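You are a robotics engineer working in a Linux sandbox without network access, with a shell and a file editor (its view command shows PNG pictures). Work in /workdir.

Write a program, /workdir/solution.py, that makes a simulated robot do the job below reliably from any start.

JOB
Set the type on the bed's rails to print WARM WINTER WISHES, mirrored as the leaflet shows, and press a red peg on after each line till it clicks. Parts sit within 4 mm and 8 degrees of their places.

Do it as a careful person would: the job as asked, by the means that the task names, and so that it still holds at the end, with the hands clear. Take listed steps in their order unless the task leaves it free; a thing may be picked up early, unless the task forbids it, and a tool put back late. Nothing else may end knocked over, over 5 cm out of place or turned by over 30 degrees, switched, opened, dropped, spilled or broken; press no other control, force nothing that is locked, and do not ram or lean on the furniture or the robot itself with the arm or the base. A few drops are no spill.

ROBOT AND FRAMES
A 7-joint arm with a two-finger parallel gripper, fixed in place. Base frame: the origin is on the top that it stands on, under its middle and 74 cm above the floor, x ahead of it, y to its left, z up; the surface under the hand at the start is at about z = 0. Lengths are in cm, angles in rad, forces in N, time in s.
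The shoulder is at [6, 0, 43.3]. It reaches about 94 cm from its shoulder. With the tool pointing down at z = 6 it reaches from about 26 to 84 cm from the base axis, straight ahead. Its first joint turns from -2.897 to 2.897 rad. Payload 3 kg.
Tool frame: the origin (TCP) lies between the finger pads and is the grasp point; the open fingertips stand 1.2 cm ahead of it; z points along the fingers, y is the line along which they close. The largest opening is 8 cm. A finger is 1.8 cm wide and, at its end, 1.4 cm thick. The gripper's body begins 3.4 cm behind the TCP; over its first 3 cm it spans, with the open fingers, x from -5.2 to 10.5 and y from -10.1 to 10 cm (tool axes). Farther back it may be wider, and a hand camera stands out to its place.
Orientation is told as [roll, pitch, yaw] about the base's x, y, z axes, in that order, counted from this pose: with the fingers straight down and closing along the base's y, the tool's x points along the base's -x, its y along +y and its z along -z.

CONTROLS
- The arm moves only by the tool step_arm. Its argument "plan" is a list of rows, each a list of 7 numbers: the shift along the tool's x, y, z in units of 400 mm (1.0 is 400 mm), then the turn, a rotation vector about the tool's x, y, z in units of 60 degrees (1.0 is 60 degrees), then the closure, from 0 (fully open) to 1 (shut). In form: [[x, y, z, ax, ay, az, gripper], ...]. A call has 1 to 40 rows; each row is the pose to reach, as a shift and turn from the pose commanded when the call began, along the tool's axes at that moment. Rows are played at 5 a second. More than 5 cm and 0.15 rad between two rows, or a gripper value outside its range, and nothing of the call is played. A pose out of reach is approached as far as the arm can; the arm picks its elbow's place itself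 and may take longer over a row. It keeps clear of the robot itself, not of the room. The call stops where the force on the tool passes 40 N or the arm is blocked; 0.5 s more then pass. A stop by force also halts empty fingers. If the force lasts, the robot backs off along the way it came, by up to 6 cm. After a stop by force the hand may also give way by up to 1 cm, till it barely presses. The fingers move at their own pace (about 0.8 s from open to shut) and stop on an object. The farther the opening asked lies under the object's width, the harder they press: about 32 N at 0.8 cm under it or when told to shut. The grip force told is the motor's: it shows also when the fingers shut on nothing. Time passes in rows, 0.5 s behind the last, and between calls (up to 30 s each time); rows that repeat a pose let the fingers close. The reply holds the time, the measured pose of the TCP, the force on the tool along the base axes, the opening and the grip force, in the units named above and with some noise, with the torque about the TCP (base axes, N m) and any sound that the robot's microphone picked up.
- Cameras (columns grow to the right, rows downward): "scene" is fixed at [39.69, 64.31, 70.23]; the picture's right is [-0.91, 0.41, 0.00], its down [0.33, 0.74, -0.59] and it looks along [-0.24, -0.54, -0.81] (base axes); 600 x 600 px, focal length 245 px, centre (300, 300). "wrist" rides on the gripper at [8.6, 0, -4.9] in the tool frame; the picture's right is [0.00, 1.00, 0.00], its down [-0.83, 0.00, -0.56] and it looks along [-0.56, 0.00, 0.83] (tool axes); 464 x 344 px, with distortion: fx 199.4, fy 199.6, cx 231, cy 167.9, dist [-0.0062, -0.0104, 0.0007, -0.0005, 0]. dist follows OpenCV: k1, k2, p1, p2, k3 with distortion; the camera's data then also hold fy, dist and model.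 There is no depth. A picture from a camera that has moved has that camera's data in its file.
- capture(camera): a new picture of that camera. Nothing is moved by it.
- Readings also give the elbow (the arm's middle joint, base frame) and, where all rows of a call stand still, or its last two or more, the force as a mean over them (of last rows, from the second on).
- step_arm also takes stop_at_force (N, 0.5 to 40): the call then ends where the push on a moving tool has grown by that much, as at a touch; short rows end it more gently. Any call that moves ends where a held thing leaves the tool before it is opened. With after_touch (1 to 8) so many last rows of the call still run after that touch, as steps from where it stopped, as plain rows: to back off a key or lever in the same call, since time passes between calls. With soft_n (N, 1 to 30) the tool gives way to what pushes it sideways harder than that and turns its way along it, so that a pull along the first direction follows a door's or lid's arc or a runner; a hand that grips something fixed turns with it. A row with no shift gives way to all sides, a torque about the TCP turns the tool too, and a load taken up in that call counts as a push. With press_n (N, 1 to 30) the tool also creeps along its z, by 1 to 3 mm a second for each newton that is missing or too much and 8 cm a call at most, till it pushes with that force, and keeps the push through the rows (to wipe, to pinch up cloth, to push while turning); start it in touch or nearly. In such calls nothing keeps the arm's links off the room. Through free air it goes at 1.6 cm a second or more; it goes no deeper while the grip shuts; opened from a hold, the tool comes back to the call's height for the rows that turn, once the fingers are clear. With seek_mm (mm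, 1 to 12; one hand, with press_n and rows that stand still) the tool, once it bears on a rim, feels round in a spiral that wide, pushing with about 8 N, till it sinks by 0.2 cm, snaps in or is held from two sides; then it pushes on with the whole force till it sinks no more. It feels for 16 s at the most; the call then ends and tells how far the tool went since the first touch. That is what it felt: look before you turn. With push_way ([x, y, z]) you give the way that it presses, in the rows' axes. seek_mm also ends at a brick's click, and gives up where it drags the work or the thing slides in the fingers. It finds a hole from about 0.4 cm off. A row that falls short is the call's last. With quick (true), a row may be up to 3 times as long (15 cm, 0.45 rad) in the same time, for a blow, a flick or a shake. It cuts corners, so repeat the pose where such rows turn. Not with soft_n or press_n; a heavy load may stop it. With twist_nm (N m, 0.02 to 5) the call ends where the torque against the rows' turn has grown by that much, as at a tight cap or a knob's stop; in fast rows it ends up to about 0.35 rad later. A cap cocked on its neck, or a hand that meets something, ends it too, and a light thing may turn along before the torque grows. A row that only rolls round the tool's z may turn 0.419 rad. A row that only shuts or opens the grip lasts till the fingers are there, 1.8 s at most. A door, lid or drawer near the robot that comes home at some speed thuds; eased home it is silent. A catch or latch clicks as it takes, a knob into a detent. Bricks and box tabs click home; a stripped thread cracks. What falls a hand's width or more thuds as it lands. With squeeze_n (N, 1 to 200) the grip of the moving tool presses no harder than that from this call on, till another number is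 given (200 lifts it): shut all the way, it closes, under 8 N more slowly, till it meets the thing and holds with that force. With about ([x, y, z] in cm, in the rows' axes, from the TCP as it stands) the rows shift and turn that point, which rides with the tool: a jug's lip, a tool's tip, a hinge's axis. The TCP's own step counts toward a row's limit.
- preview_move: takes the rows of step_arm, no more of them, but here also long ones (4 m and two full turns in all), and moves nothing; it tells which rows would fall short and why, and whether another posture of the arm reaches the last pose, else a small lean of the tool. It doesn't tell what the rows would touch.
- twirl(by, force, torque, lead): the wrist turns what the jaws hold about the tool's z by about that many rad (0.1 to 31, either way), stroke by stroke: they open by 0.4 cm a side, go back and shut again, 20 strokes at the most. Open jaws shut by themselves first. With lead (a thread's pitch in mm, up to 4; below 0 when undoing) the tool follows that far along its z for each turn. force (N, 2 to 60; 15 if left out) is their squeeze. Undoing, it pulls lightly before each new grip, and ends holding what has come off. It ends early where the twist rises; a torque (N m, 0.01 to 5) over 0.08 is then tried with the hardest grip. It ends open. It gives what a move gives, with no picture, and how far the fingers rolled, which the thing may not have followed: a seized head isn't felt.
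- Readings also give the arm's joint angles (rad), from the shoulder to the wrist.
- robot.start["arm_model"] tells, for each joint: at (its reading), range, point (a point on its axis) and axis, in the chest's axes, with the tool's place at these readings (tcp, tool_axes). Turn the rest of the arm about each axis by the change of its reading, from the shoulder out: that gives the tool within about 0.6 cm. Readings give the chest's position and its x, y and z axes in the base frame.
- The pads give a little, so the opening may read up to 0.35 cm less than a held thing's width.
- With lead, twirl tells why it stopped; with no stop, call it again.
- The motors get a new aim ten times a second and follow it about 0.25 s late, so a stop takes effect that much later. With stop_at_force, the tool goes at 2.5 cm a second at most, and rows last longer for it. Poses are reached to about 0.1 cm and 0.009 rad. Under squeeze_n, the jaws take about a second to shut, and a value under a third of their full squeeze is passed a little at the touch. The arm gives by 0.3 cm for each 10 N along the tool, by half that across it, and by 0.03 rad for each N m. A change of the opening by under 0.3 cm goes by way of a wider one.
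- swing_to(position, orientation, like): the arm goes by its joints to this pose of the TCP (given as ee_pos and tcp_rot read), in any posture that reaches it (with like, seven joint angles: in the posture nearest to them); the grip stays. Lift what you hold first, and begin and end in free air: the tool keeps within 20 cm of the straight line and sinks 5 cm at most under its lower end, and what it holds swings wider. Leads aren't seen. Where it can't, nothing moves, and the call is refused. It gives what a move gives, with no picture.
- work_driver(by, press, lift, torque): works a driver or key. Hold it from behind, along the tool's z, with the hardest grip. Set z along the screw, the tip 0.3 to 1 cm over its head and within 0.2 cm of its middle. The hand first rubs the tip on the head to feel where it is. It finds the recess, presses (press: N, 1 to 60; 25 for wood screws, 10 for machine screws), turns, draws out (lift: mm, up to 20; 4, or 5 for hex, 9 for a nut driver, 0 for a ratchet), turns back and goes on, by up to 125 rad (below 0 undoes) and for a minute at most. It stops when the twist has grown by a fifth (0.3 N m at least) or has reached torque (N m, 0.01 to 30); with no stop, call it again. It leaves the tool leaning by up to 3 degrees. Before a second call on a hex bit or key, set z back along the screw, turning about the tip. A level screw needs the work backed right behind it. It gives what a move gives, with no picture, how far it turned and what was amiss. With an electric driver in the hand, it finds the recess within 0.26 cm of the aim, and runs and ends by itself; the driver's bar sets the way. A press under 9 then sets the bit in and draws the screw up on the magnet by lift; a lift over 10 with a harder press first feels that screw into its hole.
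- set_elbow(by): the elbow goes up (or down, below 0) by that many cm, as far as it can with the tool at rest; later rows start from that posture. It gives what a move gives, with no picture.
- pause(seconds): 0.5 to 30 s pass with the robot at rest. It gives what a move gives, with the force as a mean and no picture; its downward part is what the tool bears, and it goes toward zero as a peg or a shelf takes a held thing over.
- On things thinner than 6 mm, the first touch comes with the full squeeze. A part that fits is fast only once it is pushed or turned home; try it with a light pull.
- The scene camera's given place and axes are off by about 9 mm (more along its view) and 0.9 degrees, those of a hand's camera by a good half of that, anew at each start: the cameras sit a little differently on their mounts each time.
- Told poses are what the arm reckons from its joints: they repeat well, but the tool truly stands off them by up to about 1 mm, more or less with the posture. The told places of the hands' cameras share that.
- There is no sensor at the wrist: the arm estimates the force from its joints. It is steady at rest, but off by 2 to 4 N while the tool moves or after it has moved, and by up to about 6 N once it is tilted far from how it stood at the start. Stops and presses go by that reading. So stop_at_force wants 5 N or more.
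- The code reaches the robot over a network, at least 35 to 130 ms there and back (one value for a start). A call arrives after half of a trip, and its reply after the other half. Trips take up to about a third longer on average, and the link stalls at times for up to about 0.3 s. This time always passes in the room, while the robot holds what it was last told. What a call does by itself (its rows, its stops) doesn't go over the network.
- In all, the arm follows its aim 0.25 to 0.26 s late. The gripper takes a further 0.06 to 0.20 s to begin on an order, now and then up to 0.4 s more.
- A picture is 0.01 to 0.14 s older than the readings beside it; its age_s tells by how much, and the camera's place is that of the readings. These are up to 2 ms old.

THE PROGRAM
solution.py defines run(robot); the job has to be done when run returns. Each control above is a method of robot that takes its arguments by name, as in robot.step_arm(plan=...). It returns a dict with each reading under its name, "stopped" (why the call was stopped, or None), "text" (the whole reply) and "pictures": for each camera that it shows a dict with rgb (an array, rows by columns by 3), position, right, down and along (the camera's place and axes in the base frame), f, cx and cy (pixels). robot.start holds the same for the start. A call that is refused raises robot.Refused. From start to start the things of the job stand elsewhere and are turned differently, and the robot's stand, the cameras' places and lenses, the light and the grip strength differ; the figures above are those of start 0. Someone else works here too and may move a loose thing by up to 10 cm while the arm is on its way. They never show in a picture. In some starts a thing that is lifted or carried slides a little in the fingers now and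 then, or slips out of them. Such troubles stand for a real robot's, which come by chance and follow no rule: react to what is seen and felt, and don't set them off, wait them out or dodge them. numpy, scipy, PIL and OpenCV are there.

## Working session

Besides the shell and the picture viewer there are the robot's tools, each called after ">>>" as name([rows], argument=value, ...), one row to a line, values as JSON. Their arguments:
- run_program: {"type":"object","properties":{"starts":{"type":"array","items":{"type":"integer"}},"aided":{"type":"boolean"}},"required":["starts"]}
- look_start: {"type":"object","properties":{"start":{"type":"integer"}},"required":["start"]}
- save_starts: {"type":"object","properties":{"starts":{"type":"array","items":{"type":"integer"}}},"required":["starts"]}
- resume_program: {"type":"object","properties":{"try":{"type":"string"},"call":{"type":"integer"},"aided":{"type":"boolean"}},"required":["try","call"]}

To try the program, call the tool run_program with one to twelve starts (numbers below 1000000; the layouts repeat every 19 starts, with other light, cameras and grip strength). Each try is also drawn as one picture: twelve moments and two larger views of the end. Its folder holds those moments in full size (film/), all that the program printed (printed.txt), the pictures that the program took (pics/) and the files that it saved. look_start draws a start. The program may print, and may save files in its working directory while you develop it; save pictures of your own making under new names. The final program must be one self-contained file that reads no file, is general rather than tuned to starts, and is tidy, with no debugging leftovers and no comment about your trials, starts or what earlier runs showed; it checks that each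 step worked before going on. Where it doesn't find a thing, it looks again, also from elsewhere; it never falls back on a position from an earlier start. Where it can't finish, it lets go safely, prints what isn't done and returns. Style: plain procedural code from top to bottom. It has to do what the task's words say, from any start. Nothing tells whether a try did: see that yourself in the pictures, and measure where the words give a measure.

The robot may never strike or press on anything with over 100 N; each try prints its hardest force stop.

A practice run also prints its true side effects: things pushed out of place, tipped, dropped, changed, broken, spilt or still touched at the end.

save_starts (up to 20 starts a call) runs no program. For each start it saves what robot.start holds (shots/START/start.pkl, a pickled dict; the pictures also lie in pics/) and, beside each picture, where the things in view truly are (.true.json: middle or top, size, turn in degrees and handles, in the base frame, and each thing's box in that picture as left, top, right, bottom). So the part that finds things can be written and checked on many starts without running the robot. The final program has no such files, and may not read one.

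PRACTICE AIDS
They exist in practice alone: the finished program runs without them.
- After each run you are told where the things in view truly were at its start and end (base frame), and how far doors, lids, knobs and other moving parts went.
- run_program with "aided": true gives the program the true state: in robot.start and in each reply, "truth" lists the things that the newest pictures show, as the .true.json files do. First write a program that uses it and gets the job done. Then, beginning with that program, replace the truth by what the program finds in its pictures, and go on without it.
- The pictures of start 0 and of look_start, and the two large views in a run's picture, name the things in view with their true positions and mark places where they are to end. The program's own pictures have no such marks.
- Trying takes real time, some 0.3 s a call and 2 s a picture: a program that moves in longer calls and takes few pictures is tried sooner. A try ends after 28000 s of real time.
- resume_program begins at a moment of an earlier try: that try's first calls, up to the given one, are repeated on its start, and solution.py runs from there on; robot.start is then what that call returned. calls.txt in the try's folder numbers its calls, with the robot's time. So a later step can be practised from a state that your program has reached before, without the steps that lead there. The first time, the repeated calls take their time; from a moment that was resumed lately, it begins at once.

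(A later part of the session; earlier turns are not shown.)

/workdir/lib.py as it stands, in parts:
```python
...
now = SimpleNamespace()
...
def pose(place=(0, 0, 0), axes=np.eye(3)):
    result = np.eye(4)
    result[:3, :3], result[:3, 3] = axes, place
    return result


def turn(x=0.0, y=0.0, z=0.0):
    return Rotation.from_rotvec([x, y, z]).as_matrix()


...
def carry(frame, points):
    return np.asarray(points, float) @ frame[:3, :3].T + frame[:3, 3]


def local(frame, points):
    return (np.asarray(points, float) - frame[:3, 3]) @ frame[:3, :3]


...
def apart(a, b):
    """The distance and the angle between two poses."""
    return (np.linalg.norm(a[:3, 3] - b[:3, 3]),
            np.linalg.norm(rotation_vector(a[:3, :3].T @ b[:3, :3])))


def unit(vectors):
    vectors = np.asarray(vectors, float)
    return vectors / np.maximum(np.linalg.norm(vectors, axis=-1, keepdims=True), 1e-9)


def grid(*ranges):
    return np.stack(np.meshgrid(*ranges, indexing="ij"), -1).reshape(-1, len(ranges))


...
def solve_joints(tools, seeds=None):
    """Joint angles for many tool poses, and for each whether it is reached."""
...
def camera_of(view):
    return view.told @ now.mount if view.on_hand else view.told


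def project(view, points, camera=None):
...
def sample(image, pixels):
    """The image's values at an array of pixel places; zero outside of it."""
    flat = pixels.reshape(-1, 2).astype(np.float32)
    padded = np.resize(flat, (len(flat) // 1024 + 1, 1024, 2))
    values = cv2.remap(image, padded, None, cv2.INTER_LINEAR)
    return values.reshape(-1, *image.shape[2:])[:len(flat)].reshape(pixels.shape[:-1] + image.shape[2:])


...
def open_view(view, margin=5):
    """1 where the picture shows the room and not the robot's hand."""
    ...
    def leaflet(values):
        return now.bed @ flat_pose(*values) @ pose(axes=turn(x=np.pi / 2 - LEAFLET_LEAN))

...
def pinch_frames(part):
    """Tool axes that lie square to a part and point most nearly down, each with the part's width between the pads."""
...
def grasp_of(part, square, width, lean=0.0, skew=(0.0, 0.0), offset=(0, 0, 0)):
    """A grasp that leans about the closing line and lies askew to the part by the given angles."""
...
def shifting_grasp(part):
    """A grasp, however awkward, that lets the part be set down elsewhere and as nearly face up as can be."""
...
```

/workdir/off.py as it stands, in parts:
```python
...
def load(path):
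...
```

>>> run_program(starts=[12,202,263,95,96,97,98,99,100,103])

```text
start 12: the program ran to its end; ended at 567 s after 326 calls; force stops 0; side effects: none; picture: runs/031_start12/film.png
truly, at the start (base frame, cm): letter w block middle [21.1, 67.7, 2.1], turned 132.0 degrees; letter a block middle [5.7, 46.5, 1.2], turned -175.0 degrees; letter r block middle [36.8, 55.3, 2.1], turned -81.0 degrees; letter m block middle [41.4, 38.5, 2.1], turned -51.0 degrees; snowflake block middle [38.3, 17.1, 2.1], turned 173.0 degrees; letter w block middle [32.1, 25.0, 2.1], turned -97.0 degrees; letter i block middle [13.5, 38.7, 1.6], turned -86.0 degrees; letter n block middle [16.3, 80.4, 1.0], turned 33.0 degrees; letter t block middle [25.2, 73.8, 2.1], turned 140.0 degrees; letter e block middle [23.1, 16.5, 2.1], turned -69.0 degrees; letter r block middle [42.8, 52.0, 2.1], turned -17.0 degrees; letter w block middle [31.9, 6.2, 1.2], turned -157.0 degrees; letter i block middle [5.9, 60.3, 1.2], turned 32.0 degrees; letter s block middle [43.9, 26.4, 1.8], turned 123.0 degrees; letter h block middle [36.2, 34.4, 2.1], turned -156.0 degrees; letter e block middle [41.0, 67.3, 2.1], turned 54.0 degrees
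truly, at the end (base frame, cm): letter w block middle [29.3, 38.1, 3.2], turned -90.0 degrees; letter a block middle [29.3, 40.7, 3.2], turned -90.0 degrees; letter r block middle [29.2, 42.9, 3.2], turned -90.0 degrees; letter m block middle [29.2, 45.2, 3.2], turned -90.0 degrees; snowflake block middle [29.2, 47.8, 3.2], turned -90.0 degrees; letter w block middle [24.5, 37.9, 3.2], turned -90.0 degrees; letter i block middle [13.5, 38.7, 1.6], turned -86.0 degrees; letter n block middle [17.5, 85.3, 1.0], turned 46.0 degrees; letter t block middle [25.2, 73.8, 2.1], turned 140.0 degrees; letter e block middle [23.1, 16.5, 2.1], turned -69.0 degrees; letter r block middle [42.8, 52.0, 2.1], turned -17.0 degrees; letter w block middle [31.9, 6.2, 1.2], turned -157.0 degrees; letter i block middle [24.4, 40.1, 3.2], turned 90.0 degrees; letter s block middle [43.9, 26.4, 1.8], turned 123.0 degrees; letter h block middle [36.2, 34.4, 2.1], turned -156.0 degrees; letter e block middle [41.0, 67.3, 2.1], turned 54.0 degrees
Not done: line 2, place 3 (N).
Not done: line 2, place 4 (T).
Not done: line 2, place 5 (E).
Not done: line 2, place 6 (R).
Not done: line 3, place 1 (W).
Not done: line 3, place 2 (I).
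Not done: line 3, place 3 (S).
Not done: line 3, place 4 (H).
Not done: line 3, place 5 (E).
Not done: line 3, place 6 (S).
Not done: line 1, place 6 (o).
Not done: line 2, place 7 (o).
Not done: line 3, place 7 (o).

start 202: the program ran to its end; ended at 793 s after 526 calls; force stops 0; side effects: none; picture: runs/031_start202/film.png
truly, at the start (base frame, cm): letter w block middle [21.1, 67.7, 2.1], turned 132.0 degrees; letter a block middle [5.7, 46.5, 1.2], turned -175.0 degrees; letter r block middle [36.8, 55.3, 2.1], turned -81.0 degrees; letter m block middle [41.4, 38.5, 2.1], turned -51.0 degrees; snowflake block middle [38.3, 17.1, 2.1], turned 173.0 degrees; letter w block middle [32.1, 25.0, 2.1], turned -97.0 degrees; letter i block middle [13.5, 38.7, 1.6], turned -86.0 degrees; letter n block middle [16.3, 80.4, 1.0], turned 33.0 degrees; letter t block middle [25.2, 73.8, 2.1], turned 140.0 degrees; letter e block middle [23.1, 16.5, 2.1], turned -69.0 degrees; letter r block middle [42.8, 52.0, 2.1], turned -17.0 degrees; letter w block middle [31.9, 6.2, 1.2], turned -157.0 degrees; letter i block middle [5.9, 60.3, 1.2], turned 32.0 degrees; letter s block middle [43.9, 26.4, 1.8], turned 123.0 degrees; letter h block middle [36.2, 34.4, 2.1], turned -156.0 degrees; letter e block middle [41.0, 67.3, 2.1], turned 54.0 degrees
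truly, at the end (base frame, cm): letter w block middle [29.3, 38.1, 3.2], turned -90.0 degrees; letter a block middle [29.3, 40.7, 3.2], turned -90.0 degrees; letter r block middle [29.3, 42.9, 3.2], turned -90.0 degrees; letter m block middle [29.3, 45.1, 3.2], turned -90.0 degrees; snowflake block middle [29.3, 47.8, 3.2], turned -90.0 degrees; letter w block middle [24.5, 37.9, 3.2], turned -90.0 degrees; letter i block middle [19.6, 40.2, 3.2], turned -90.0 degrees; letter n block middle [24.5, 41.8, 3.2], turned -90.0 degrees; letter t block middle [24.5, 44.0, 3.2], turned -90.0 degrees; letter e block middle [19.7, 46.0, 3.2], turned -90.0 degrees; letter r block middle [24.5, 48.1, 3.2], turned -90.0 degrees; letter w block middle [19.6, 38.0, 3.2], turned -90.0 degrees; letter i block middle [24.5, 40.1, 3.2], turned 90.0 degrees; letter s block middle [19.6, 48.1, 3.2], turned -90.0 degrees; letter h block middle [19.7, 44.1, 3.2], turned -90.0 degrees; letter e block middle [24.5, 46.1, 3.2], turned -90.0 degrees

start 263: the program ran to its end; ended at 895 s after 571 calls; force stops 0; side effects: none; picture: runs/031_start263/film.png
truly, at the start (base frame, cm): letter w block middle [24.7, 63.6, 2.1], turned -93.0 degrees; letter a block middle [5.2, 64.8, 1.2], turned -88.0 degrees; letter r block middle [23.3, 76.1, 1.2], turned 44.0 degrees; letter m block middle [45.9, 13.6, 1.2], turned 2.0 degrees; snowflake block middle [13.3, 49.5, 1.2], turned -99.0 degrees; letter w block middle [43.9, 41.2, 1.8], turned 167.0 degrees; letter i block middle [18.2, 2.0, 1.2], turned 71.0 degrees; letter n block middle [29.0, 59.0, 2.1], turned 85.0 degrees; letter t block middle [18.7, 75.2, 1.2], turned 62.0 degrees; letter e block middle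 [38.5, 25.0, 2.1], turned -81.0 degrees; letter r block middle [39.1, 60.6, 2.1], turned -23.0 degrees; letter w block middle [44.6, 2.9, 1.2], turned 126.0 degrees; letter i block middle [4.7, 36.3, 1.2], turned -175.0 degrees; letter s block middle [11.8, 35.8, 1.2], turned -108.0 degrees; letter h block middle [44.4, 34.7, 1.6], turned -86.0 degrees; letter e block middle [20.2, 63.3, 2.1], turned -147.0 degrees
truly, at the end (base frame, cm): letter w block middle [24.5, 32.9, 3.2], turned -90.0 degrees; letter a block middle [29.3, 35.8, 3.2], turned -90.0 degrees; letter r block middle [24.5, 43.1, 3.2], turned -90.0 degrees; letter m block middle [29.3, 40.2, 3.2], turned -90.0 degrees; snowflake block middle [29.3, 42.8, 3.2], turned 90.0 degrees; letter w block middle [19.7, 33.0, 3.2], turned -90.0 degrees; letter i block middle [19.7, 35.2, 3.2], turned -90.0 degrees; letter n block middle [24.5, 36.8, 3.2], turned -90.0 degrees; letter t block middle [24.5, 39.0, 3.2], turned -90.0 degrees; letter e block middle [24.5, 41.1, 3.2], turned -90.0 degrees; letter r block middle [29.3, 37.9, 3.2], turned -90.0 degrees; letter w block middle [29.3, 33.1, 3.2], turned -90.0 degrees; letter i block middle [24.5, 35.1, 3.2], turned -90.0 degrees; letter s block middle [19.7, 43.2, 3.2], turned -90.0 degrees; letter h block middle [19.7, 39.0, 3.2], turned -90.0 degrees; letter e block middle [19.7, 40.9, 3.2], turned -90.0 degrees

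start 95: the program ran to its end; ended at 652 s after 460 calls; force stops 0; side effects: none; picture: runs/031_start95/film.png
truly, at the start (base frame, cm): letter w block middle [27.9, 19.4, 1.2], turned 91.0 degrees; letter a block middle [45.3, 23.6, 2.1], turned -155.0 degrees; letter r block middle [25.5, 6.6, 1.2], turned -127.0 degrees; letter m block middle [22.1, 12.6, 1.2], turned -116.0 degrees; snowflake block middle [33.4, -19.4, 2.1], turned 42.0 degrees; letter w block middle [31.0, -6.8, 2.1], turned 68.0 degrees; letter i block middle [30.9, -13.9, 2.1], turned 22.0 degrees; letter n block middle [61.0, 12.2, 2.1], turned 34.0 degrees; letter t block middle [61.4, 39.2, 1.2], turned 49.0 degrees; letter e block middle [19.9, -29.9, 1.2], turned -165.0 degrees; letter r block middle [43.4, 38.8, 1.2], turned 121.0 degrees; letter w block middle [26.1, -9.8, 2.1], turned 140.0 degrees; letter i block middle [45.4, 32.8, 1.2], turned 75.0 degrees; letter s block middle [11.8, -19.0, 1.2], turned 81.0 degrees; letter h block middle [51.9, 0.6, 2.1], turned 3.0 degrees; letter e block middle [58.4, 1.1, 2.1], turned -164.0 degrees
truly, at the end (base frame, cm): letter w block middle [40.6, -0.8, 3.2], turned -135.0 degrees; letter a block middle [42.5, 1.0, 3.2], turned -135.0 degrees; letter r block middle [44.4, 9.8, 3.2], turned -135.0 degrees; letter m block middle [45.6, 4.2, 3.2], turned -135.0 degrees; snowflake block middle [47.4, 6.0, 3.2], turned 45.0 degrees; letter w block middle [37.1, 2.4, 3.2], turned -135.0 degrees; letter i block middle [35.2, 7.4, 3.2], turned 45.0 degrees; letter n block middle [39.7, 5.2, 3.2], turned 45.0 degrees; letter t block middle [41.4, 6.8, 3.2], turned -135.0 degrees; letter e block middle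 [43.0, 8.3, 3.2], turned -135.0 degrees; letter r block middle [44.0, 2.6, 3.2], turned -135.0 degrees; letter w block middle [33.7, 5.9, 3.2], turned -135.0 degrees; letter i block middle [38.6, 4.0, 3.2], turned 45.0 degrees; letter s block middle [40.8, 13.0, 3.2], turned -135.0 degrees; letter h block middle [37.9, 10.2, 3.2], turned -135.0 degrees; letter e block middle [39.3, 11.6, 3.2], turned -135.0 degrees

start 96: the program ran to its end; ended at 744 s after 492 calls; force stops 0; side effects: none; picture: runs/031_start96/film.png
truly, at the start (base frame, cm): letter w block middle [70.0, -31.9, 1.5], turned 14.0 degrees; letter a block middle [67.2, -39.4, 2.1], turned -64.0 degrees; letter r block middle [37.1, -6.6, 1.2], turned 68.0 degrees; letter m block middle [12.1, -41.7, 2.1], turned -61.0 degrees; snowflake block middle [44.2, -35.6, 2.1], turned 176.0 degrees; letter w block middle [-2.4, -30.8, 1.6], turned 105.0 degrees; letter i block middle [0.6, -22.1, 2.1], turned 2.0 degrees; letter n block middle [64.8, -13.7, 1.2], turned 94.0 degrees; letter t block middle [44.8, -3.0, 1.2], turned -30.0 degrees; letter e block middle [6.2, -37.9, 2.1], turned -137.0 degrees; letter r block middle [68.2, -17.9, 1.8], turned 114.0 degrees; letter w block middle [-3.6, -36.9, 1.2], turned 161.0 degrees; letter i block middle [32.4, -35.8, 2.1], turned -178.0 degrees; letter s block middle [19.4, -22.3, 2.1], turned -13.0 degrees; letter h block middle [6.2, -23.9, 2.1], turned -155.0 degrees; letter e block middle [60.8, -43.4, 1.8], turned 4.0 degrees
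truly, at the end (base frame, cm): letter w block middle [28.0, -19.7, 3.2], turned -180.0 degrees; letter a block middle [30.7, -29.4, 3.2], turned 180.0 degrees; letter r block middle [32.9, -29.4, 3.2], turned 180.0 degrees; letter m block middle [35.1, -29.4, 3.2], turned -180.0 degrees; snowflake block middle [37.6, -29.4, 3.2], turned 0.0 degrees; letter w block middle [27.9, -24.6, 3.2], turned -180.0 degrees; letter i block middle [30.2, -19.8, 3.2], turned 180.0 degrees; letter n block middle [31.7, -24.5, 3.2], turned 0.0 degrees; letter t block middle [33.9, -24.5, 3.2], turned -180.0 degrees; letter e block middle [36.1, -24.6, 3.2], turned 180.0 degrees; letter r block middle [38.2, -24.6, 3.2], turned 180.0 degrees; letter w block middle [28.1, -29.4, 3.2], turned 180.0 degrees; letter i block middle [30.1, -24.6, 3.2], turned 0.0 degrees; letter s block middle [31.9, -19.8, 3.2], turned 180.0 degrees; letter h block middle [34.0, -19.7, 3.2], turned 180.0 degrees; letter e block middle [36.0, -19.7, 3.2], turned -180.0 degrees

start 97: the program ran to its end; ended at 764 s after 495 calls; force stops 0; side effects: none; picture: runs/031_start97/film.png
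truly, at the start (base frame, cm): letter w block middle [76.0, -18.7, 1.2], turned 88.0 degrees; letter a block middle [58.6, -29.2, 2.1], turned 115.0 degrees; letter r block middle [54.3, -4.8, 1.2], turned -48.0 degrees; snowflake block middle [10.3, -23.5, 2.1], turned 83.0 degrees; letter w block middle [33.0, -36.2, 2.1], turned -59.0 degrees; letter n block middle [67.6, -44.6, 1.6], turned 4.0 degrees; letter t block middle [50.8, -37.1, 2.1], turned 80.0 degrees; letter e block middle [26.8, -40.4, 2.1], turned 73.0 degrees; letter r block middle [58.2, -17.6, 2.1], turned -83.0 degrees; letter w block middle [29.9, -13.0, 1.2], turned -162.0 degrees; letter i block middle [59.5, -37.4, 2.1], turned 143.0 degrees; letter s block middle [38.9, -45.7, 1.1], turned -73.0 degrees; letter h block middle [19.6, -33.8, 2.1], turned -25.0 degrees; letter e block middle [72.2, -40.8, 2.1], turned -106.0 degrees; letter s block middle [5.6, -38.8, 2.1], turned -46.0 degrees; red locking peg middle [63.1, -15.2, 2.0], turned 169.0 degrees
truly, at the end (base frame, cm): letter w block middle [32.9, -24.5, 3.2], turned -180.0 degrees; letter a block middle [35.7, -29.3, 3.2], turned -180.0 degrees; letter r block middle [43.1, -24.5, 3.2], turned 180.0 degrees; letter m block middle [40.1, -29.3, 3.2], turned -180.0 degrees; snowflake block middle [42.8, -29.3, 3.2], turned 0.0 degrees; letter w block middle [33.1, -29.3, 3.2], turned -180.0 degrees; letter i block middle [35.2, -19.7, 3.2], turned -180.0 degrees; letter n block middle [36.8, -24.5, 3.2], turned 0.0 degrees; letter t block middle [39.0, -24.5, 3.2], turned -180.0 degrees; letter e block middle [41.1, -24.5, 3.2], turned -180.0 degrees; letter r block middle [37.9, -29.3, 3.2], turned -180.0 degrees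; letter w block middle [33.0, -19.7, 3.2], turned -180.0 degrees; letter i block middle [35.1, -24.5, 3.2], turned -180.0 degrees; letter s block middle [43.0, -19.6, 3.2], turned 180.0 degrees; letter h block middle [39.0, -19.7, 3.2], turned 180.0 degrees; letter e block middle [40.9, -19.6, 3.2], turned 180.0 degrees

start 98: the program ran to its end; ended at 797 s after 525 calls; force stops 0; side effects: none; picture: runs/031_start98/film.png
truly, at the start (base frame, cm): letter w block middle [13.0, 57.3, 1.2], turned 180.0 degrees; letter a block middle [10.5, 50.1, 1.2], turned 84.0 degrees; letter r block middle [40.1, 65.1, 2.1], turned -162.0 degrees; letter m block middle [23.3, 13.0, 2.1], turned -115.0 degrees; snowflake block middle [45.1, 15.4, 1.4], turned -158.0 degrees; letter w block middle [40.3, 39.2, 2.1], turned 94.0 degrees; letter i block middle [44.2, 9.3, 1.7], turned 72.0 degrees; letter n block middle [36.1, 44.4, 2.1], turned 11.0 degrees; letter t block middle [24.8, 74.0, 1.6], turned 179.0 degrees; letter e block middle [33.3, 5.0, 2.1], turned 106.0 degrees; letter r block middle [18.9, 61.1, 2.1], turned -77.0 degrees; letter w block middle [41.6, 21.3, 2.1], turned 144.0 degrees; letter i block middle [38.1, 75.6, 1.2], turned -99.0 degrees; letter s block middle [9.4, 28.3, 1.2], turned 85.0 degrees; letter h block middle [26.4, -0.1, 1.2], turned -39.0 degrees; letter e block middle [29.3, 75.6, 1.2], turned 177.0 degrees
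truly, at the end (base frame, cm): letter w block middle [29.2, 33.1, 3.2], turned -90.0 degrees; letter a block middle [29.3, 35.8, 3.2], turned -90.0 degrees; letter r block middle [24.5, 43.2, 3.2], turned -90.0 degrees; letter m block middle [29.3, 40.2, 3.2], turned -90.0 degrees; snowflake block middle [29.3, 42.8, 3.2], turned -90.0 degrees; letter w block middle [19.6, 33.0, 3.2], turned -90.0 degrees; letter i block middle [24.5, 35.1, 3.2], turned -90.0 degrees; letter n block middle [24.5, 36.8, 3.2], turned 90.0 degrees; letter t block middle [24.5, 39.0, 3.2], turned -90.0 degrees; letter e block middle [24.5, 41.2, 3.2], turned -90.0 degrees; letter r block middle [29.3, 38.0, 3.2], turned -90.0 degrees; letter w block middle [24.5, 32.9, 3.2], turned -90.0 degrees; letter i block middle [19.6, 35.2, 3.2], turned 90.0 degrees; letter s block middle [19.7, 43.1, 3.2], turned -90.0 degrees; letter h block middle [19.6, 39.0, 3.2], turned -90.0 degrees; letter e block middle [19.7, 41.1, 3.2], turned -90.0 degrees

start 99: the program ran to its end; ended at 748 s after 512 calls; force stops 0; side effects: none; picture: runs/031_start99/film.png
truly, at the start (base frame, cm): letter w block middle [47.6, 34.3, 1.2], turned -179.0 degrees; letter a block middle [63.0, 27.9, 2.1], turned -25.0 degrees; letter r block middle [68.2, 45.0, 1.2], turned -145.0 degrees; letter m block middle [26.2, -22.2, 1.6], turned 129.0 degrees; snowflake block middle [36.3, -17.7, 2.1], turned 161.0 degrees; letter w block middle [27.8, 20.1, 1.2], turned -157.0 degrees; letter i block middle [26.2, -11.5, 2.1], turned 108.0 degrees; letter n block middle [63.4, 14.6, 2.1], turned 134.0 degrees; letter t block middle [71.7, 22.6, 2.1], turned -19.0 degrees; letter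 e block middle [47.3, -8.6, 2.1], turned 63.0 degrees; letter r block middle [40.7, 27.7, 1.2], turned 59.0 degrees; letter w block middle [44.0, -16.4, 2.1], turned 98.0 degrees; letter i block middle [25.3, 10.4, 1.2], turned 141.0 degrees; letter s block middle [33.9, 15.2, 1.2], turned -58.0 degrees; letter h block middle [27.7, -5.4, 2.1], turned -7.0 degrees; letter e block middle [75.8, 13.5, 1.7], turned -115.0 degrees
truly, at the end (base frame, cm): letter w block middle [44.2, 2.7, 3.2], turned -135.0 degrees; letter a block middle [46.0, 4.5, 3.2], turned -135.0 degrees; letter r block middle [47.8, 13.2, 3.2], turned -135.0 degrees; letter m block middle [49.2, 7.7, 3.2], turned -135.0 degrees; snowflake block middle [51.0, 9.5, 3.2], turned -135.0 degrees; letter w block middle [40.7, 5.9, 3.2], turned -135.0 degrees; letter i block middle [42.2, 7.5, 3.2], turned -135.0 degrees; letter n block middle [43.4, 8.7, 3.2], turned -135.0 degrees; letter t block middle [44.9, 10.2, 3.2], turned -135.0 degrees; letter e block middle [46.4, 11.8, 3.2], turned -135.0 degrees; letter r block middle [47.5, 6.1, 3.2], turned -135.0 degrees; letter w block middle [37.3, 9.4, 3.2], turned -135.0 degrees; letter i block middle [38.8, 11.0, 3.2], turned 45.0 degrees; letter s block middle [40.0, 12.2, 3.2], turned -135.0 degrees; letter h block middle [41.5, 13.7, 3.2], turned -135.0 degrees; letter e block middle [42.9, 15.0, 3.2], turned -135.0 degrees

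start 100: the program ran to its end; ended at 810 s after 537 calls; force stops 0; side effects: none; picture: runs/031_start100/film.png
truly, at the start (base frame, cm): letter w block middle [66.5, 14.8, 2.1], turned 130.0 degrees; letter a block middle [45.2, 28.7, 1.1], turned 130.0 degrees; letter r block middle [35.1, 19.7, 1.2], turned -39.0 degrees; letter m block middle [32.0, -12.4, 2.1], turned 161.0 degrees; snowflake block middle [29.9, -36.3, 1.2], turned -38.0 degrees; letter w block middle [15.6, -18.1, 1.7], turned 120.0 degrees; letter i block middle [17.9, -22.5, 0.7], turned 35.0 degrees; letter n block middle [62.2, 23.3, 2.1], turned 26.0 degrees; letter t block middle [28.6, 23.4, 1.2], turned -80.0 degrees; letter e block middle [29.9, -17.6, 2.1], turned -29.0 degrees; letter r block middle [63.1, 7.0, 2.1], turned 4.0 degrees; letter w block middle [28.6, -26.0, 2.1], turned -83.0 degrees; letter i block middle [59.9, 40.4, 1.2], turned -112.0 degrees; letter s block middle [21.1, -15.7, 2.1], turned -26.0 degrees; letter h block middle [45.1, -3.8, 2.1], turned -56.0 degrees; letter e block middle [54.9, -5.2, 2.1], turned -79.0 degrees
truly, at the end (base frame, cm): letter w block middle [40.6, -0.9, 3.2], turned -135.0 degrees; letter a block middle [42.5, 1.0, 3.2], turned -135.0 degrees; letter r block middle [44.4, 9.6, 3.2], turned -135.0 degrees; letter m block middle [45.6, 4.1, 3.2], turned -135.0 degrees; snowflake block middle [47.4, 5.9, 3.2], turned 45.0 degrees; letter w block middle [33.8, 5.9, 3.2], turned -135.0 degrees; letter i block middle [35.3, 7.4, 3.2], turned 45.0 degrees; letter n block middle [39.9, 5.1, 3.2], turned 45.0 degrees; letter t block middle [41.4, 6.7, 3.2], turned -135.0 degrees; letter e block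 middle [42.9, 8.2, 3.2], turned -135.0 degrees; letter r block middle [44.0, 2.5, 3.2], turned -135.0 degrees; letter w block middle [37.2, 2.4, 3.2], turned -135.0 degrees; letter i block middle [38.7, 4.0, 3.2], turned -135.0 degrees; letter s block middle [36.5, 8.6, 3.2], turned -135.0 degrees; letter h block middle [38.0, 10.1, 3.2], turned -135.0 degrees; letter e block middle [39.4, 11.5, 3.2], turned -135.0 degrees

start 103: the program ran to its end; ended at 850 s after 588 calls; force stops 0; side effects: none; picture: runs/031_start103/film.png
truly, at the start (base frame, cm): letter w block middle [28.2, 71.5, 2.1], turned 151.0 degrees; letter a block middle [24.7, 65.4, 2.1], turned -11.0 degrees; letter r block middle [39.5, 76.0, 2.1], turned -54.0 degrees; letter m block middle [43.5, 21.6, 1.8], turned 81.0 degrees; snowflake block middle [36.9, 7.6, 1.6], turned 24.0 degrees; letter w block middle [41.7, 12.1, 2.1], turned 171.0 degrees; letter i block middle [27.6, 23.5, 2.1], turned 124.0 degrees; letter n block middle [17.2, 81.1, 1.2], turned -177.0 degrees; letter t block middle [13.0, 73.1, 1.2], turned 52.0 degrees; letter e block middle [37.6, 18.1, 2.1], turned 62.0 degrees; letter r block middle [45.6, 57.6, 1.1], turned -4.0 degrees; letter w block middle [41.5, 44.7, 2.1], turned -6.0 degrees; letter i block middle [42.6, 66.6, 2.1], turned -66.0 degrees; letter s block middle [27.5, 14.2, 2.1], turned -107.0 degrees; letter h block middle [18.9, 58.6, 2.1], turned -88.0 degrees; letter e block middle [1.6, 47.3, 1.2], turned -13.0 degrees
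truly, at the end (base frame, cm): letter w block middle [19.7, 38.0, 3.2], turned -90.0 degrees; letter a block middle [29.3, 40.7, 3.2], turned -90.0 degrees; letter r block middle [29.3, 42.9, 3.2], turned -90.0 degrees; letter m block middle [29.3, 45.1, 3.2], turned -90.0 degrees; snowflake block middle [29.3, 47.8, 3.2], turned 90.0 degrees; letter w block middle [29.3, 38.1, 3.2], turned -90.0 degrees; letter i block middle [24.5, 40.1, 3.2], turned 90.0 degrees; letter n block middle [24.5, 41.8, 3.2], turned -90.0 degrees; letter t block middle [24.5, 44.0, 3.2], turned -90.0 degrees; letter e block middle [24.5, 46.1, 3.2], turned -90.0 degrees; letter r block middle [24.5, 48.2, 3.2], turned -90.0 degrees; letter w block middle [24.5, 37.9, 3.2], turned -90.0 degrees; letter i block middle [19.6, 40.1, 3.2], turned 90.0 degrees; letter s block middle [19.6, 48.1, 3.2], turned -90.0 degrees; letter h block middle [19.6, 44.0, 3.2], turned -90.0 degrees; letter e block middle [19.6, 45.9, 3.2], turned -90.0 degrees
```

```bash
cd /workdir && python3 sm.py 031 2>&1 | tail -40 | cut -c1-220; grep -n "swing" runs/031_start12/log.txt | cut -c1-120; awk '/CHECK.*\(1, 2\)/{f=1} f' runs/031_start12/log.txt | cut -c1-200 | head -70
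```

```text
   [998 738 c516 v111] grip o 0.29 [-0.09, -0.0, -0.13] [-0.03, 0.01, 0.03] 2.05
   [1011 747 c523 v113] again o o 2.16 0.81 True [-0.01, -0.08, 0.0] tilt 179.94
   [1015 750 c525 v114] again o o 2.16 0.8 True [0.16, -0.01, -0.0] tilt 179.98
   [1024 757 c530 v115] grip o 0.38 [-0.02, 0.0, -0.02] [0.01, -0.28, -0.0] 2.09
   [1043 769 c538 v117] again o o 2.16 0.72 False [-0.68, 0.7, -0.49] tilt 89.95
   [1051 774 c541 v118] again o o 2.16 0.9 False [-0.04, 0.04, -0.0] tilt 90.0
   [1057 780 c544 v119] again o o 2.16 0.8 True [0.05, -0.15, -0.0] tilt 89.75
   [1156 847 c586 v128] placed R 0.5 0.76 [-0.09, -0.02, -0.0] [0.04, -0.07, 1.05] 0.0
   [1156 847 c586 v128] placed o 0.4 True [0.07, -0.07, -0.0] [0.05, 0.0, 1.21] 0
== 031_start202 [1077 789 c524 v115] fills 28 aside 4 lost 0 seek 2 snap 3 scan 1 | 
   [0 0 c0 v1] mat 0.82
   [59 42 c34 v17] scan *?AEEHIIMRRSSTWWWooo 20 []
   [143 110 c75 v23] placed A 0.92 0.97 [-0.26, 0.02, 0.0] [-0.09, 0.18, 0.27] 0.0
   [152 116 c80 v25] placed A 1.03 0.97 [-0.29, 0.11, -0.0] [-0.16, 0.05, 0.53] 0.0
   [196 144 c96 v30] grip A 0.4 [-0.02, 0.02, -0.02] [-0.15, 0.44, 0.1] 2.96
   [412 274 c193 v46] placed I 0.37 0.75 [0.0, -0.01, -0.0] [0.0, 0.0, -1.02] 0.0
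   [445 291 c205 v51] again ? ? 2.0 0.57 0.0 [0.08, -0.02, 0.0] tilt 90.16
   [459 304 c207 v52] again ? ? 2.0 0.54 0.0 [-0.0, 0.0, -0.0] tilt 90.16
   [510 331 c225 v58] again ? N 2.04 0.52 0.8 [0.18, 0.01, 0.02] tilt 90.21
   [537 361 c239 v62] again N N 2.04 0.93 0.96 [-0.88, 0.02, -0.31] tilt 0.03
   [860 633 c427 v95] grip S 0.83 [-0.04, 0.02, -0.27] [0.07, -0.01, 0.05] 2.15
   [929 687 c462 v103] placed I 0.43 0.57 [0.01, 0.0, 0.0] [-0.08, 0.01, -0.58] 0.0
   [1077 789 c524 v115] placed o 0.84 True [0.05, -0.05, -0.0] [0.35, -0.2, 2.49] 0
   [1077 789 c524 v115] placed I 0.42 0.59 [0.0, -0.01, 0.0] [-0.02, 0.0, -0.48] 0.0
   [1077 789 c524 v115] placed o 0.84 True [0.07, -0.04, -0.0] [0.56, -0.05, -2.45] 0
== 031_start263 [1197 891 c569 v133] fills 33 aside 7 lost 0 seek 1 snap 3 scan 4 | 
   [0 0 c0 v1] mat 0.72
   [70 38 c34 v17] scan *??AEEIINRRSSWWWooo 19 [[4.0, 21.0], [34.0, -9.0]]
   [209 148 c99 v29] again ? T 2.35 0.48 0.57 [0.05, -0.03, -0.03] tilt 89.68
   [224 161 c103 v31] scan *??EEIINRSSWWooo 19 []
   [253 175 c111 v34] again ? ? 2.2 0.59 0.0 [0.03, -0.05, -0.1] tilt 89.65
   [314 225 c127 v39] grip ? 0.33 [0.05, 0.02, -0.3] [-0.0, 0.28, 0.02] 2.99
   [326 232 c131 v40] grip ? 0.37 [-0.02, 0.02, 0.05] [-0.02, -0.05, 0.06] 2.99
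   [335 239 c136 v41] again ? M 2.32 0.81 0.92 [-0.92, -0.11, -0.69] tilt 0.04
   [487 337 c206 v55] again I ? 1.3 0.21 0.0 [0.58, 1.4, 0.0] tilt 179.98
   [494 342 c210 v57] scan ?EEIINRSSWooo 19 []
   [612 445 c272 v72] again T ? 2.4 0.63 0.0 [-0.13, -0.04, 0.04] tilt 90.08
   [632 463 c284 v75] again ? T 2.35 0.86 0.92 [-0.5, -0.92, -0.37] tilt 0.13
   [904 682 c435 v105] scan EHSooo 20 []
   [1197 891 c569 v133] placed o 0.78 True [0.05, 0.03, -0.0] [0.24, -0.03, -1.54] 0
19:[10 8 c3 v2] swing [0.46, -1.39, 1.3, 2.21, 1.39, 1.58, 0.9] 12.01
20:[11 10 c4 v2] swing [0.46, -1.41, 1.28, 1.81, 1.41, 1.6, 0.89] 12.0
21:[12 12 c5 v2] swing [0.47, -1.38, 1.32, 1.42, 1.36, 1.57, 0.9] 11.81
22:[14 13 c6 v2] swing [0.48, -1.36, 1.34, 1.11, 1.34, 1.56, 0.9] 11.6
23:[15 15 c7 v2] swing [0.48, -0.95, 1.37, 1.1, 1.31, 1.54, 0.91] 14.29
24:[16 17 c8 v2] swing [0.89, -0.54, 0.97, 1.1, 0.91, 1.14, 0.89] 13.22
25:[17 18 c9 v2] swing [1.13, -0.3, 0.58, 1.1, 0.52, 0.75, 0.88] 17.81
26:[18 20 c10 v2] swing [1.12, -0.3, 0.2, 1.1, 0.15, 0.61, 0.88] 17.68
27:[20 23 c11 v2] swing [0.95, 0.0, 0.21, 1.5, 0.0, 0.6, 0.89] 26.0
28:[21 25 c12 v2] swing [0.92, 0.0, 0.23, 1.9, 0.0, 0.6, 0.89] 26.1
[402 277 c201 v46] CHECK ('fill', (1, 2), 'N')
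[402 277 c201 v46] travel 0 1.7 58
[408 283 c204 v47] travel 0 1.8 26
[413 286 c206 v48] travel 0 1.8 42
[426 289 c208 v49] again ? ? 2.0 0.61 0.0 [0.06, -0.08, -0.01] tilt 90.08
[426 289 c208 v49] CHECK ('fill', (1, 2), 'N')
[428 289 c208 v49] travel 0 1.8 13
[438 301 c210 v50] again ? ? 1.3 0.34 0.0 [-0.7, 0.83, 0.15] tilt 179.97
[438 301 c210 v50] travel 0 1.8 12
[441 302 c212 v51] travel 0 1.8 43
[447 305 c214 v52] scan ?EEHIRSSTWooo 20 []
[447 305 c214 v52] CHECK ('fill', (1, 2), 'N')
[447 305 c214 v52] travel 0 1.8 17
[450 308 c216 v53] travel 0 1.8 34
[454 310 c218 v54] travel 0 0.87 42
[468 315 c221 v55] again ? ? 2.0 0.66 0.0 [-0.06, 0.09, -0.0] tilt 90.0
[468 315 c221 v55] CHECK ('fill', (1, 2), 'N')
[473 315 c221 v55] CHECK ('fill', (1, 2), 'N')
[479 315 c221 v55] CHECK ('fill', (1, 2), 'N')
[484 315 c221 v55] CHECK ('fill', (1, 2), 'N')
[488 315 c221 v55] CHECK ('fill', (1, 2), 'N')
[493 315 c221 v55] CHECK ('fill', (1, 2), 'N')
[498 315 c221 v55] CHECK ('fill', (1, 2), 'N')
[503 315 c221 v55] CHECK ('fill', (1, 2), 'N')
[508 315 c221 v55] CHECK ('fill', (1, 2), 'N')
[508 315 c221 v55] travel 0 1.8 104
[534 356 c225 v56] travel 0 1.8 27
[538 360 c228 v57] travel 0 1.8 25
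[541 363 c230 v58] travel 0 1.8 117
[550 374 c235 v59] travel 0 1.8 32
[552 376 c237 v60] travel 0 1.8 31
[554 378 c239 v61] travel 0 1.8 22
[556 380 c241 v62] travel 0 1.8 23
[558 382 c243 v63] travel 0 1.8 29
[560 384 c245 v64] travel 0 1.8 22
[562 386 c247 v65] travel 2 -0.24 110
[575 405 c256 v66] travel 0 1.8 36
[577 406 c258 v67] travel 0 1.8 36
[579 408 c260 v68] travel 0 0.62 37
[581 410 c262 v69] travel 0 1.8 39
[591 413 c264 v70] scan ?EEHIRSSTWooo 20 [[34.0, -9.0]]
[591 413 c264 v70] CHECK ('fill', (1, 2), 'N')
[591 413 c264 v70] travel 0 -0.05 69
[600 428 c268 v71] travel 0 1.8 11
[601 430 c270 v72] travel 0 1.8 52
[607 436 c273 v73] again ? ? 2.0 0.72 0.0 [-0.03, 0.02, 0.01] tilt 90.03
[607 436 c273 v73] CHECK ('fill', (1, 2), 'N')
[612 436 c273 v73] CHECK ('fill', (1, 2), 'N')
[618 436 c273 v73] CHECK ('fill', (1, 2), 'N')
[623 436 c273 v73] CHECK ('fill', (1, 2), 'N')
[628 436 c273 v73] CHECK ('fill', (1, 2), 'N')
[632 436 c273 v73] CHECK ('fill', (1, 2), 'N')
[637 436 c273 v73] CHECK ('fill', (1, 2), 'N')
[641 436 c273 v73] CHECK ('fill', (1, 2), 'N')
[646 436 c273 v73] CHECK ('fill', (1, 2), 'N')
[646 436 c273 v73] travel 0 0.88 71
[662 472 c276 v74] travel 0 0.64 83
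[666 477 c279 v75] travel 0 1.8 7
[668 478 c281 v76] scan ?EEHIRSSTWooo 20 []
[668 478 c281 v76] CHECK ('fill', (1, 2), 'N')
[668 478 c281 v76] travel 0 1.8 98
[673 484 c284 v77] travel 0 1.8 29
[676 487 c286 v78] travel 0 1.8 36
[678 490 c288 v79] travel 0 1.8 34
[681 493 c290 v80] travel 0 1.8 33
[684 496 c292 v81] travel 0 1.8 22
[685 497 c294 v82] travel 0 1.8 14
[687 499 c296 v83] travel 0 1.8 15
[689 501 c298 v84] travel 0 1.18 19
[691 502 c300 v85] travel 2 0.54 30
```

```bash
cd /workdir && cat sd.py | head -40; python3 sd.py 031 | cut -c1-200 | head -60; grep -n "scan\|again.* ? \|Not done" runs/019_start88/log.txt | cut -c1-170 | head -20; cat runs/019_start88/printed.txt | head -3
```

```text
import sys,glob
for run in sorted(glob.glob('runs/%s_*'%sys.argv[1])):
    out=[]
    for l in open(run+'/log.txt'):
        h,t=l.strip().split('] ',1); w=t.split(); c=h.split()[2]
        if w[0]=='DROP': out.append('\n  %s %s%s:'%(c,w[1],''.join(w[2:])))
        elif w[0] in('MISSED','AMISS','UNSUITED','REFUSED','elbow'): out.append(w[0])
        elif w[0]=='scan': out.append('s'+w[2])
        elif w[0]=='aside': out.append('A')
        elif w[0]=='again' and (len(w)<5 or float(w[4])<0.5): out.append('lo')
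        elif w[0]=='STOP' and 'changed by' not in t and 'sank' not in t and 'left the' not in t: out.append('STOP')
    print(run[5:],' '.join(out)[:1500],'\n  ->',open(run+'/printed.txt').read()[:40].replace('\n',' '))
031_start100 s20 A A A A A 
  -> 
031_start103 s20 A A A A A A A A 
  -> 
031_start12 s20 s20 lo s20 s20 s20 s19 
  -> Not done: line 2, place 3 (N). Not done:
031_start202 s20 A A A A 
  -> 
031_start263 s19 lo s19 A A lo s19 A A A A s20 A 
  -> 
031_start95 s20 A A A 
  -> 
031_start96 s20 lo s20 A A A 
  -> 
031_start97 s20 A A A A 
  -> 
031_start98 s20 A A A A A A 
  -> 
031_start99 s20 elbow A A A 
  -> 
21:[66 39 c32 v17] scan *?AEEHIIMRRSSTWWWooo 20 []
112:[336 229 c158 v40] again ? ? 2.0 0.67 0.0 [0.13, 0.01, 0.0] tilt 90.13
115:[344 236 c160 v41] again ? ? 3.0 0.25 0.0 [1.64, -0.68, 0.5] tilt 90.01
118:[352 242 c164 v43] scan ?EEHIRSSTWooo 20 []
122:[360 251 c168 v45] again ? ? 2.0 0.75 0.0 [0.04, 0.02, 0.0] tilt 90.24
147:[467 319 c198 v60] scan ?EEHIRSSTWooo 20 [[34.0, -9.0]]
151:[479 333 c202 v62] again ? ? 2.0 0.73 0.0 [0.03, 0.01, -0.01] tilt 89.83
163:[541 374 c206 v64] scan ?EEHIRSSTWooo 20 []
180:[596 412 c236 v79] scan ?EEHIRSSTWooo 20 []
184:[606 424 c240 v81] again ? ? 2.0 0.72 0.0 [0.08, 0.1, -0.0] tilt 89.99
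Not done: line 2, place 3 (N).
Not done: line 2, place 4 (T).
Not done: line 2, place 5 (E).
```

```bash
cd /workdir && cat > t45.py <<'E'
import pickle,glob,numpy as np,sys
from lib import *
for run in sorted(glob.glob('runs/0[123][0-9]_*')):
    if run[5:8] not in ('016','019','021','031'): continue
    lines=open(run+'/log.txt').read().split('\n')
    st={int(f.split('_')[-1][:-4]):f for f in glob.glob(run+'/state_*.pkl')}
    cs=sorted(st); out=[]; nth=0
    for i,l in enumerate(lines):
        w=l.split()
        if len(w)>4 and w[4]=='shut': nth+=1
        if len(w)>4 and w[4]=='again' and (len(w)<9 or float(w[8])<0.5):
            c=int(w[2][1:]); a=[x for x in cs if x<=c]; b=[x for x in cs if x>c]
            if not a or not b: continue
            A,B=(pickle.load(open(st[x],'rb'))['parts'] for x in (a[-1],b[0]))
            gone=[p for p in A if not p.slot and min(apart(p.pose,q.pose)[0] for q in B)>2]
            new=[p for p in B if not p.slot and min(apart(p.pose,q.pose)[0] for q in A)>2]
            if gone: out.append('t%s n%d %s%s->%s'%(w[1],nth,gone[0].kind,gone[0].pose[:2,3].round().tolist(),[(p.kind,(p.pose[:2,3]-gone[0].pose[:2,3]).round(1).tolist()) for p in new]))
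    print(run[5:],int(run.split('start')[1])%19,*out)
E
python3 t45.py 2>&1 | cut -c1-230
```

```text
016_start10 10
016_start11 11
016_start15 15
016_start16 16
016_start17 17 t257 n7 N[59.0, 18.0]->[('N', [-6.0, -4.0])]
016_start18 18
016_start2 2
016_start3 3
016_start5 5
016_start6 6 t352 n11 T[36.0, 36.0]->[('T', [0.9, -7.6])]
016_start7 7
016_start9 9
019_start21 2
019_start29 10
019_start44 6
019_start52 14
019_start64 7
019_start88 12 t236 n7 ?[16.0, 80.0]->[('?', [9.2, 3.7])]
021_start22 3 t428 n13 R[40.0, 65.0]->[('R', [-8.3, 2.4])]
021_start24 5
021_start26 7 t487 n16 I[32.0, 24.0]->[('I', [2.5, -8.4])]
021_start27 8
021_start28 9
021_start30 11
021_start32 13
021_start35 16
021_start50 12
021_start53 15
031_start100 5
031_start103 8
031_start12 12 t301 n8 ?[16.0, 80.0]->[('?', [1.2, 4.9])]
031_start202 12
031_start263 16 t337 n8 I[5.0, 36.0]->[('I', [-4.7, 2.1])]
031_start95 0
031_start96 1 t111 n2 R[37.0, -7.0]->[('R', [0.8, 6.5])]
031_start97 2
031_start98 3
031_start99 4
```

```bash
cd /workdir && export OMP_NUM_THREADS=1 OPENBLAS_NUM_THREADS=1 && cat > t46.py <<'E'
import pickle,glob,numpy as np,sys,time
from lib import *
vars(now).update(pickle.load(open('runs/031_start12/state_221.pkl','rb')))
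part=[p for p in now.parts if p.kind=='?'][0]
print(part.pose.round(2), part.size)
sh=now.joint_points[0]; rel=(part.pose[:3,3]-sh)*[1,1,0]; print(np.linalg.norm(rel))
P=part.pose.copy()
for yaw in np.radians([0,20,36,60]):
    row=[]
    for r in (82,83,84,85,86,87):
        part.pose=pose(P[:3,3]+unit(rel)*(r-np.linalg.norm(rel)),turn(z=yaw)@P[:3,:3])
        t=time.time(); g=shifting_grasp(part)
        row.append((r,None if g is None else (round(g.total,1),round(g.cover,2),round(np.linalg.norm(g.tool[:3,3]-sh),1))))
        if g is None: break
    print(round(np.degrees(yaw)),str(row).replace('np.float64',''))
E
python3 t46.py; python3 - <<'E'
import json,glob,numpy as np
for n in range(19):
    fs=[f for f in glob.glob('/workdir/shots/*/pics/000_scene.true.json') if int(f.split('/')[3])%19==n]
    d={}
    for f in fs:
        t=json.load(open(f)); t=t if isinstance(t,list) else t.get('things',t)
        for x in t:
            m=x.get('middle')
            if m and ('block' in x['name'] or 'peg' in x['name']): d[tuple(np.round(m[:2]))]=np.hypot(m[0]-6,m[1])
    print(n,np.round(sorted(d.values())[::-1][:5],1))
E
```

```text
[[ 0.    0.71  0.71 17.53]
 [-0.   -0.71  0.71 85.34]
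 [ 1.   -0.   -0.    1.  ]
 [ 0.    0.    0.    1.  ]] [2.  3.  2.3]
86.12438845485227
0 [(82, ((5.8), (0.76), (91.7))), (83, ((6.1), (0.76), (92.5))), (84, ((7.0), (0.72), (93.4))), (85, ((8.2), (0.4), (93.8))), (86, None)]
20 [(82, ((6.2), (0.8), (91.8))), (83, ((6.5), (0.76), (92.6))), (84, ((7.2), (0.72), (93.3))), (85, ((8.4), (0.4), (93.9))), (86, None)]
36 [(82, ((5.9), (0.8), (91.8))), (83, ((5.9), (0.76), (92.6))), (84, ((6.1), (0.76), (93.4))), (85, ((7.9), (0.4), (93.9))), (86, None)]
60 [(82, ((6.5), (0.76), (91.7))), (83, ((7.0), (0.76), (92.6))), (84, ((7.3), (0.72), (93.3))), (85, ((8.2), (0.4), (93.8))), (86, None)]
0 []
1 []
2 []
3 []
4 []
5 []
6 []
7 []
8 []
9 []
10 []
11 []
12 []
13 []
14 []
15 []
16 []
17 []
18 []
```

```bash
cd /workdir && export OMP_NUM_THREADS=1 OPENBLAS_NUM_THREADS=1 && cat > t47.py <<'E'
import pickle,glob,numpy as np,sys,time
from lib import *
vars(now).update(pickle.load(open('runs/031_start12/state_221.pkl','rb')))
part=[p for p in now.parts if p.kind=='?'][0]
sh=now.joint_points[0]; rel=(part.pose[:3,3]-sh)*[1,1,0]
P=part.pose.copy()
for yaw in np.radians([0,20,36,60]):
    row=[]
    for r in (85,85.5,86,86.5,87):
        part.pose=pose(P[:3,3]+unit(rel)*(r-np.linalg.norm(rel)),turn(z=yaw)@P[:3,:3])
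        toward=unit(sh-part.pose[:3,3])
        gs=[]
        for (square,width),lean,skew,back in product(pinch_frames(part),np.arange(-1.2,1.21,0.1),[(0,0),(0,.2),(0,-.2),(.2,0),(-.2,0)],(0,0.3,0.6,0.9,1.2,1.5)):
            if (square@turn(y=lean))[:,2]@toward<-0.75:
                along=unit(toward-square[:,1]*(toward@square[:,1]))
                g=grasp_of(part,square,width,lean,skew,along*back); g.info=(round(lean,1),skew,back)
                if g.cover>0.1: gs.append(g)
        j,ok=solve_joints([g.tool for g in gs])
        gs=[g for g,o in zip(gs,ok) if o]
        if not gs: break
        g=max(gs,key=lambda g:g.cover-0.01*g.cost)
        row.append((r,round(g.cover,2),g.info,round(np.linalg.norm(g.tool[:3,3]-sh),1)))
    print(round(np.degrees(yaw)),str(row).replace('np.float64',''))
E
python3 t47.py; python3 - <<'E'
import json,glob,numpy as np
t=json.load(open('/workdir/shots/12/pics/000_scene.true.json')); print(str(t)[:300])
E
```

```text
0 [(85, (0.6), ((1.2), (0, -0.2), 0), (93.9)), (85.5, (0.36), ((1.2), (0, -0.2), 0.6), (93.9)), (86, (0.16), ((-0.8), (0, -0.2), 1.2), (94.1))]
20 [(85, (0.64), ((-0.7), (0, 0), 0.3), (94.0)), (85.5, (0.48), ((-0.6), (0, -0.2), 0.6), (94.1)), (86, (0.28), ((-0.7), (0, -0.2), 0.9), (94.2))]
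36 [(85, (0.72), ((-0.7), (0, 0), 0), (94.2)), (85.5, (0.56), ((-0.7), (0, 0), 0.6), (94.2)), (86, (0.28), ((-0.7), (0, 0.2), 0.9), (94.2)), (86.5, (0.16), ((-0.7), (0, 0), 1.5), (94.2))]
60 [(85, (0.64), ((-0.7), (0, 0), 0.3), (94.0)), (85.5, (0.44), ((-0.7), (0, 0), 0.9), (94.0)), (86, (0.2), ((-0.6), (0, 0.2), 1.2), (94.0))]
{'time_s': 0.0, 'things': [{'name': 'letter w block', 'centre': [21.1, 67.7, 2.1], 'size': [3.0, 3.0, 2.3], 'yaw': 132.0, 'tilt': 0, 'foot_top_z': [0.9, 3.2], 'box': [348, 369, 365, 385]}, {'name': 'letter a block', 'centre': [5.7, 46.5, 1.2], 'size': [2.2, 3.0, 2.3], 'yaw': -175.0, 'tilt': 0, 'foot
```

```bash
cd /workdir && export OMP_NUM_THREADS=1 && cat > t48.py <<'E'
import pickle,glob,numpy as np,cv2
from lib import *
best=None
for run in ('031_start95','031_start97','031_start100','031_start99'):
    f=open('runs/%s/views.pkl'%run,'rb'); vs=[]
    try:
        while len(vs)<40: vs.append(pickle.load(f))
    except EOFError: pass
    vars(now).update(vs[-1]['state'])
    pts=carry(now.leaflet,grid(np.arange(29.7,0,-1/30),np.arange(-21,21,1/30),[0])[:,[1,0,2]]).reshape(-1,1260,3)
    tot=0;w=1e-12
    for d in vs[:18]:
        v=SimpleNamespace(**d,maps={})
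        if not v.on_hand: continue
        eye=camera_of(v)[:3,3]; px=project(v,pts)
        dd=np.linalg.norm(pts-eye,axis=-1); sq=np.clip((eye-pts)@now.leaflet[:3,2]/dd,0,1)
        ww=sample(open_view(v,2),px)*(local(camera_of(v),pts)[...,2]>3)*(sq/dd**2*400)**6
        tot=tot+ww[...,None]*sample(v.rgb,px); w=w+ww
    im=np.uint8(tot/w[...,None]); cov=(w>1e-9).mean()
    if best is None or cov>best[0]: best=cov,im
cv2.imwrite('a.png',best[1][...,::-1]); print(best[0])
E
python3 t48.py
```

```text
0.938534373719559
```

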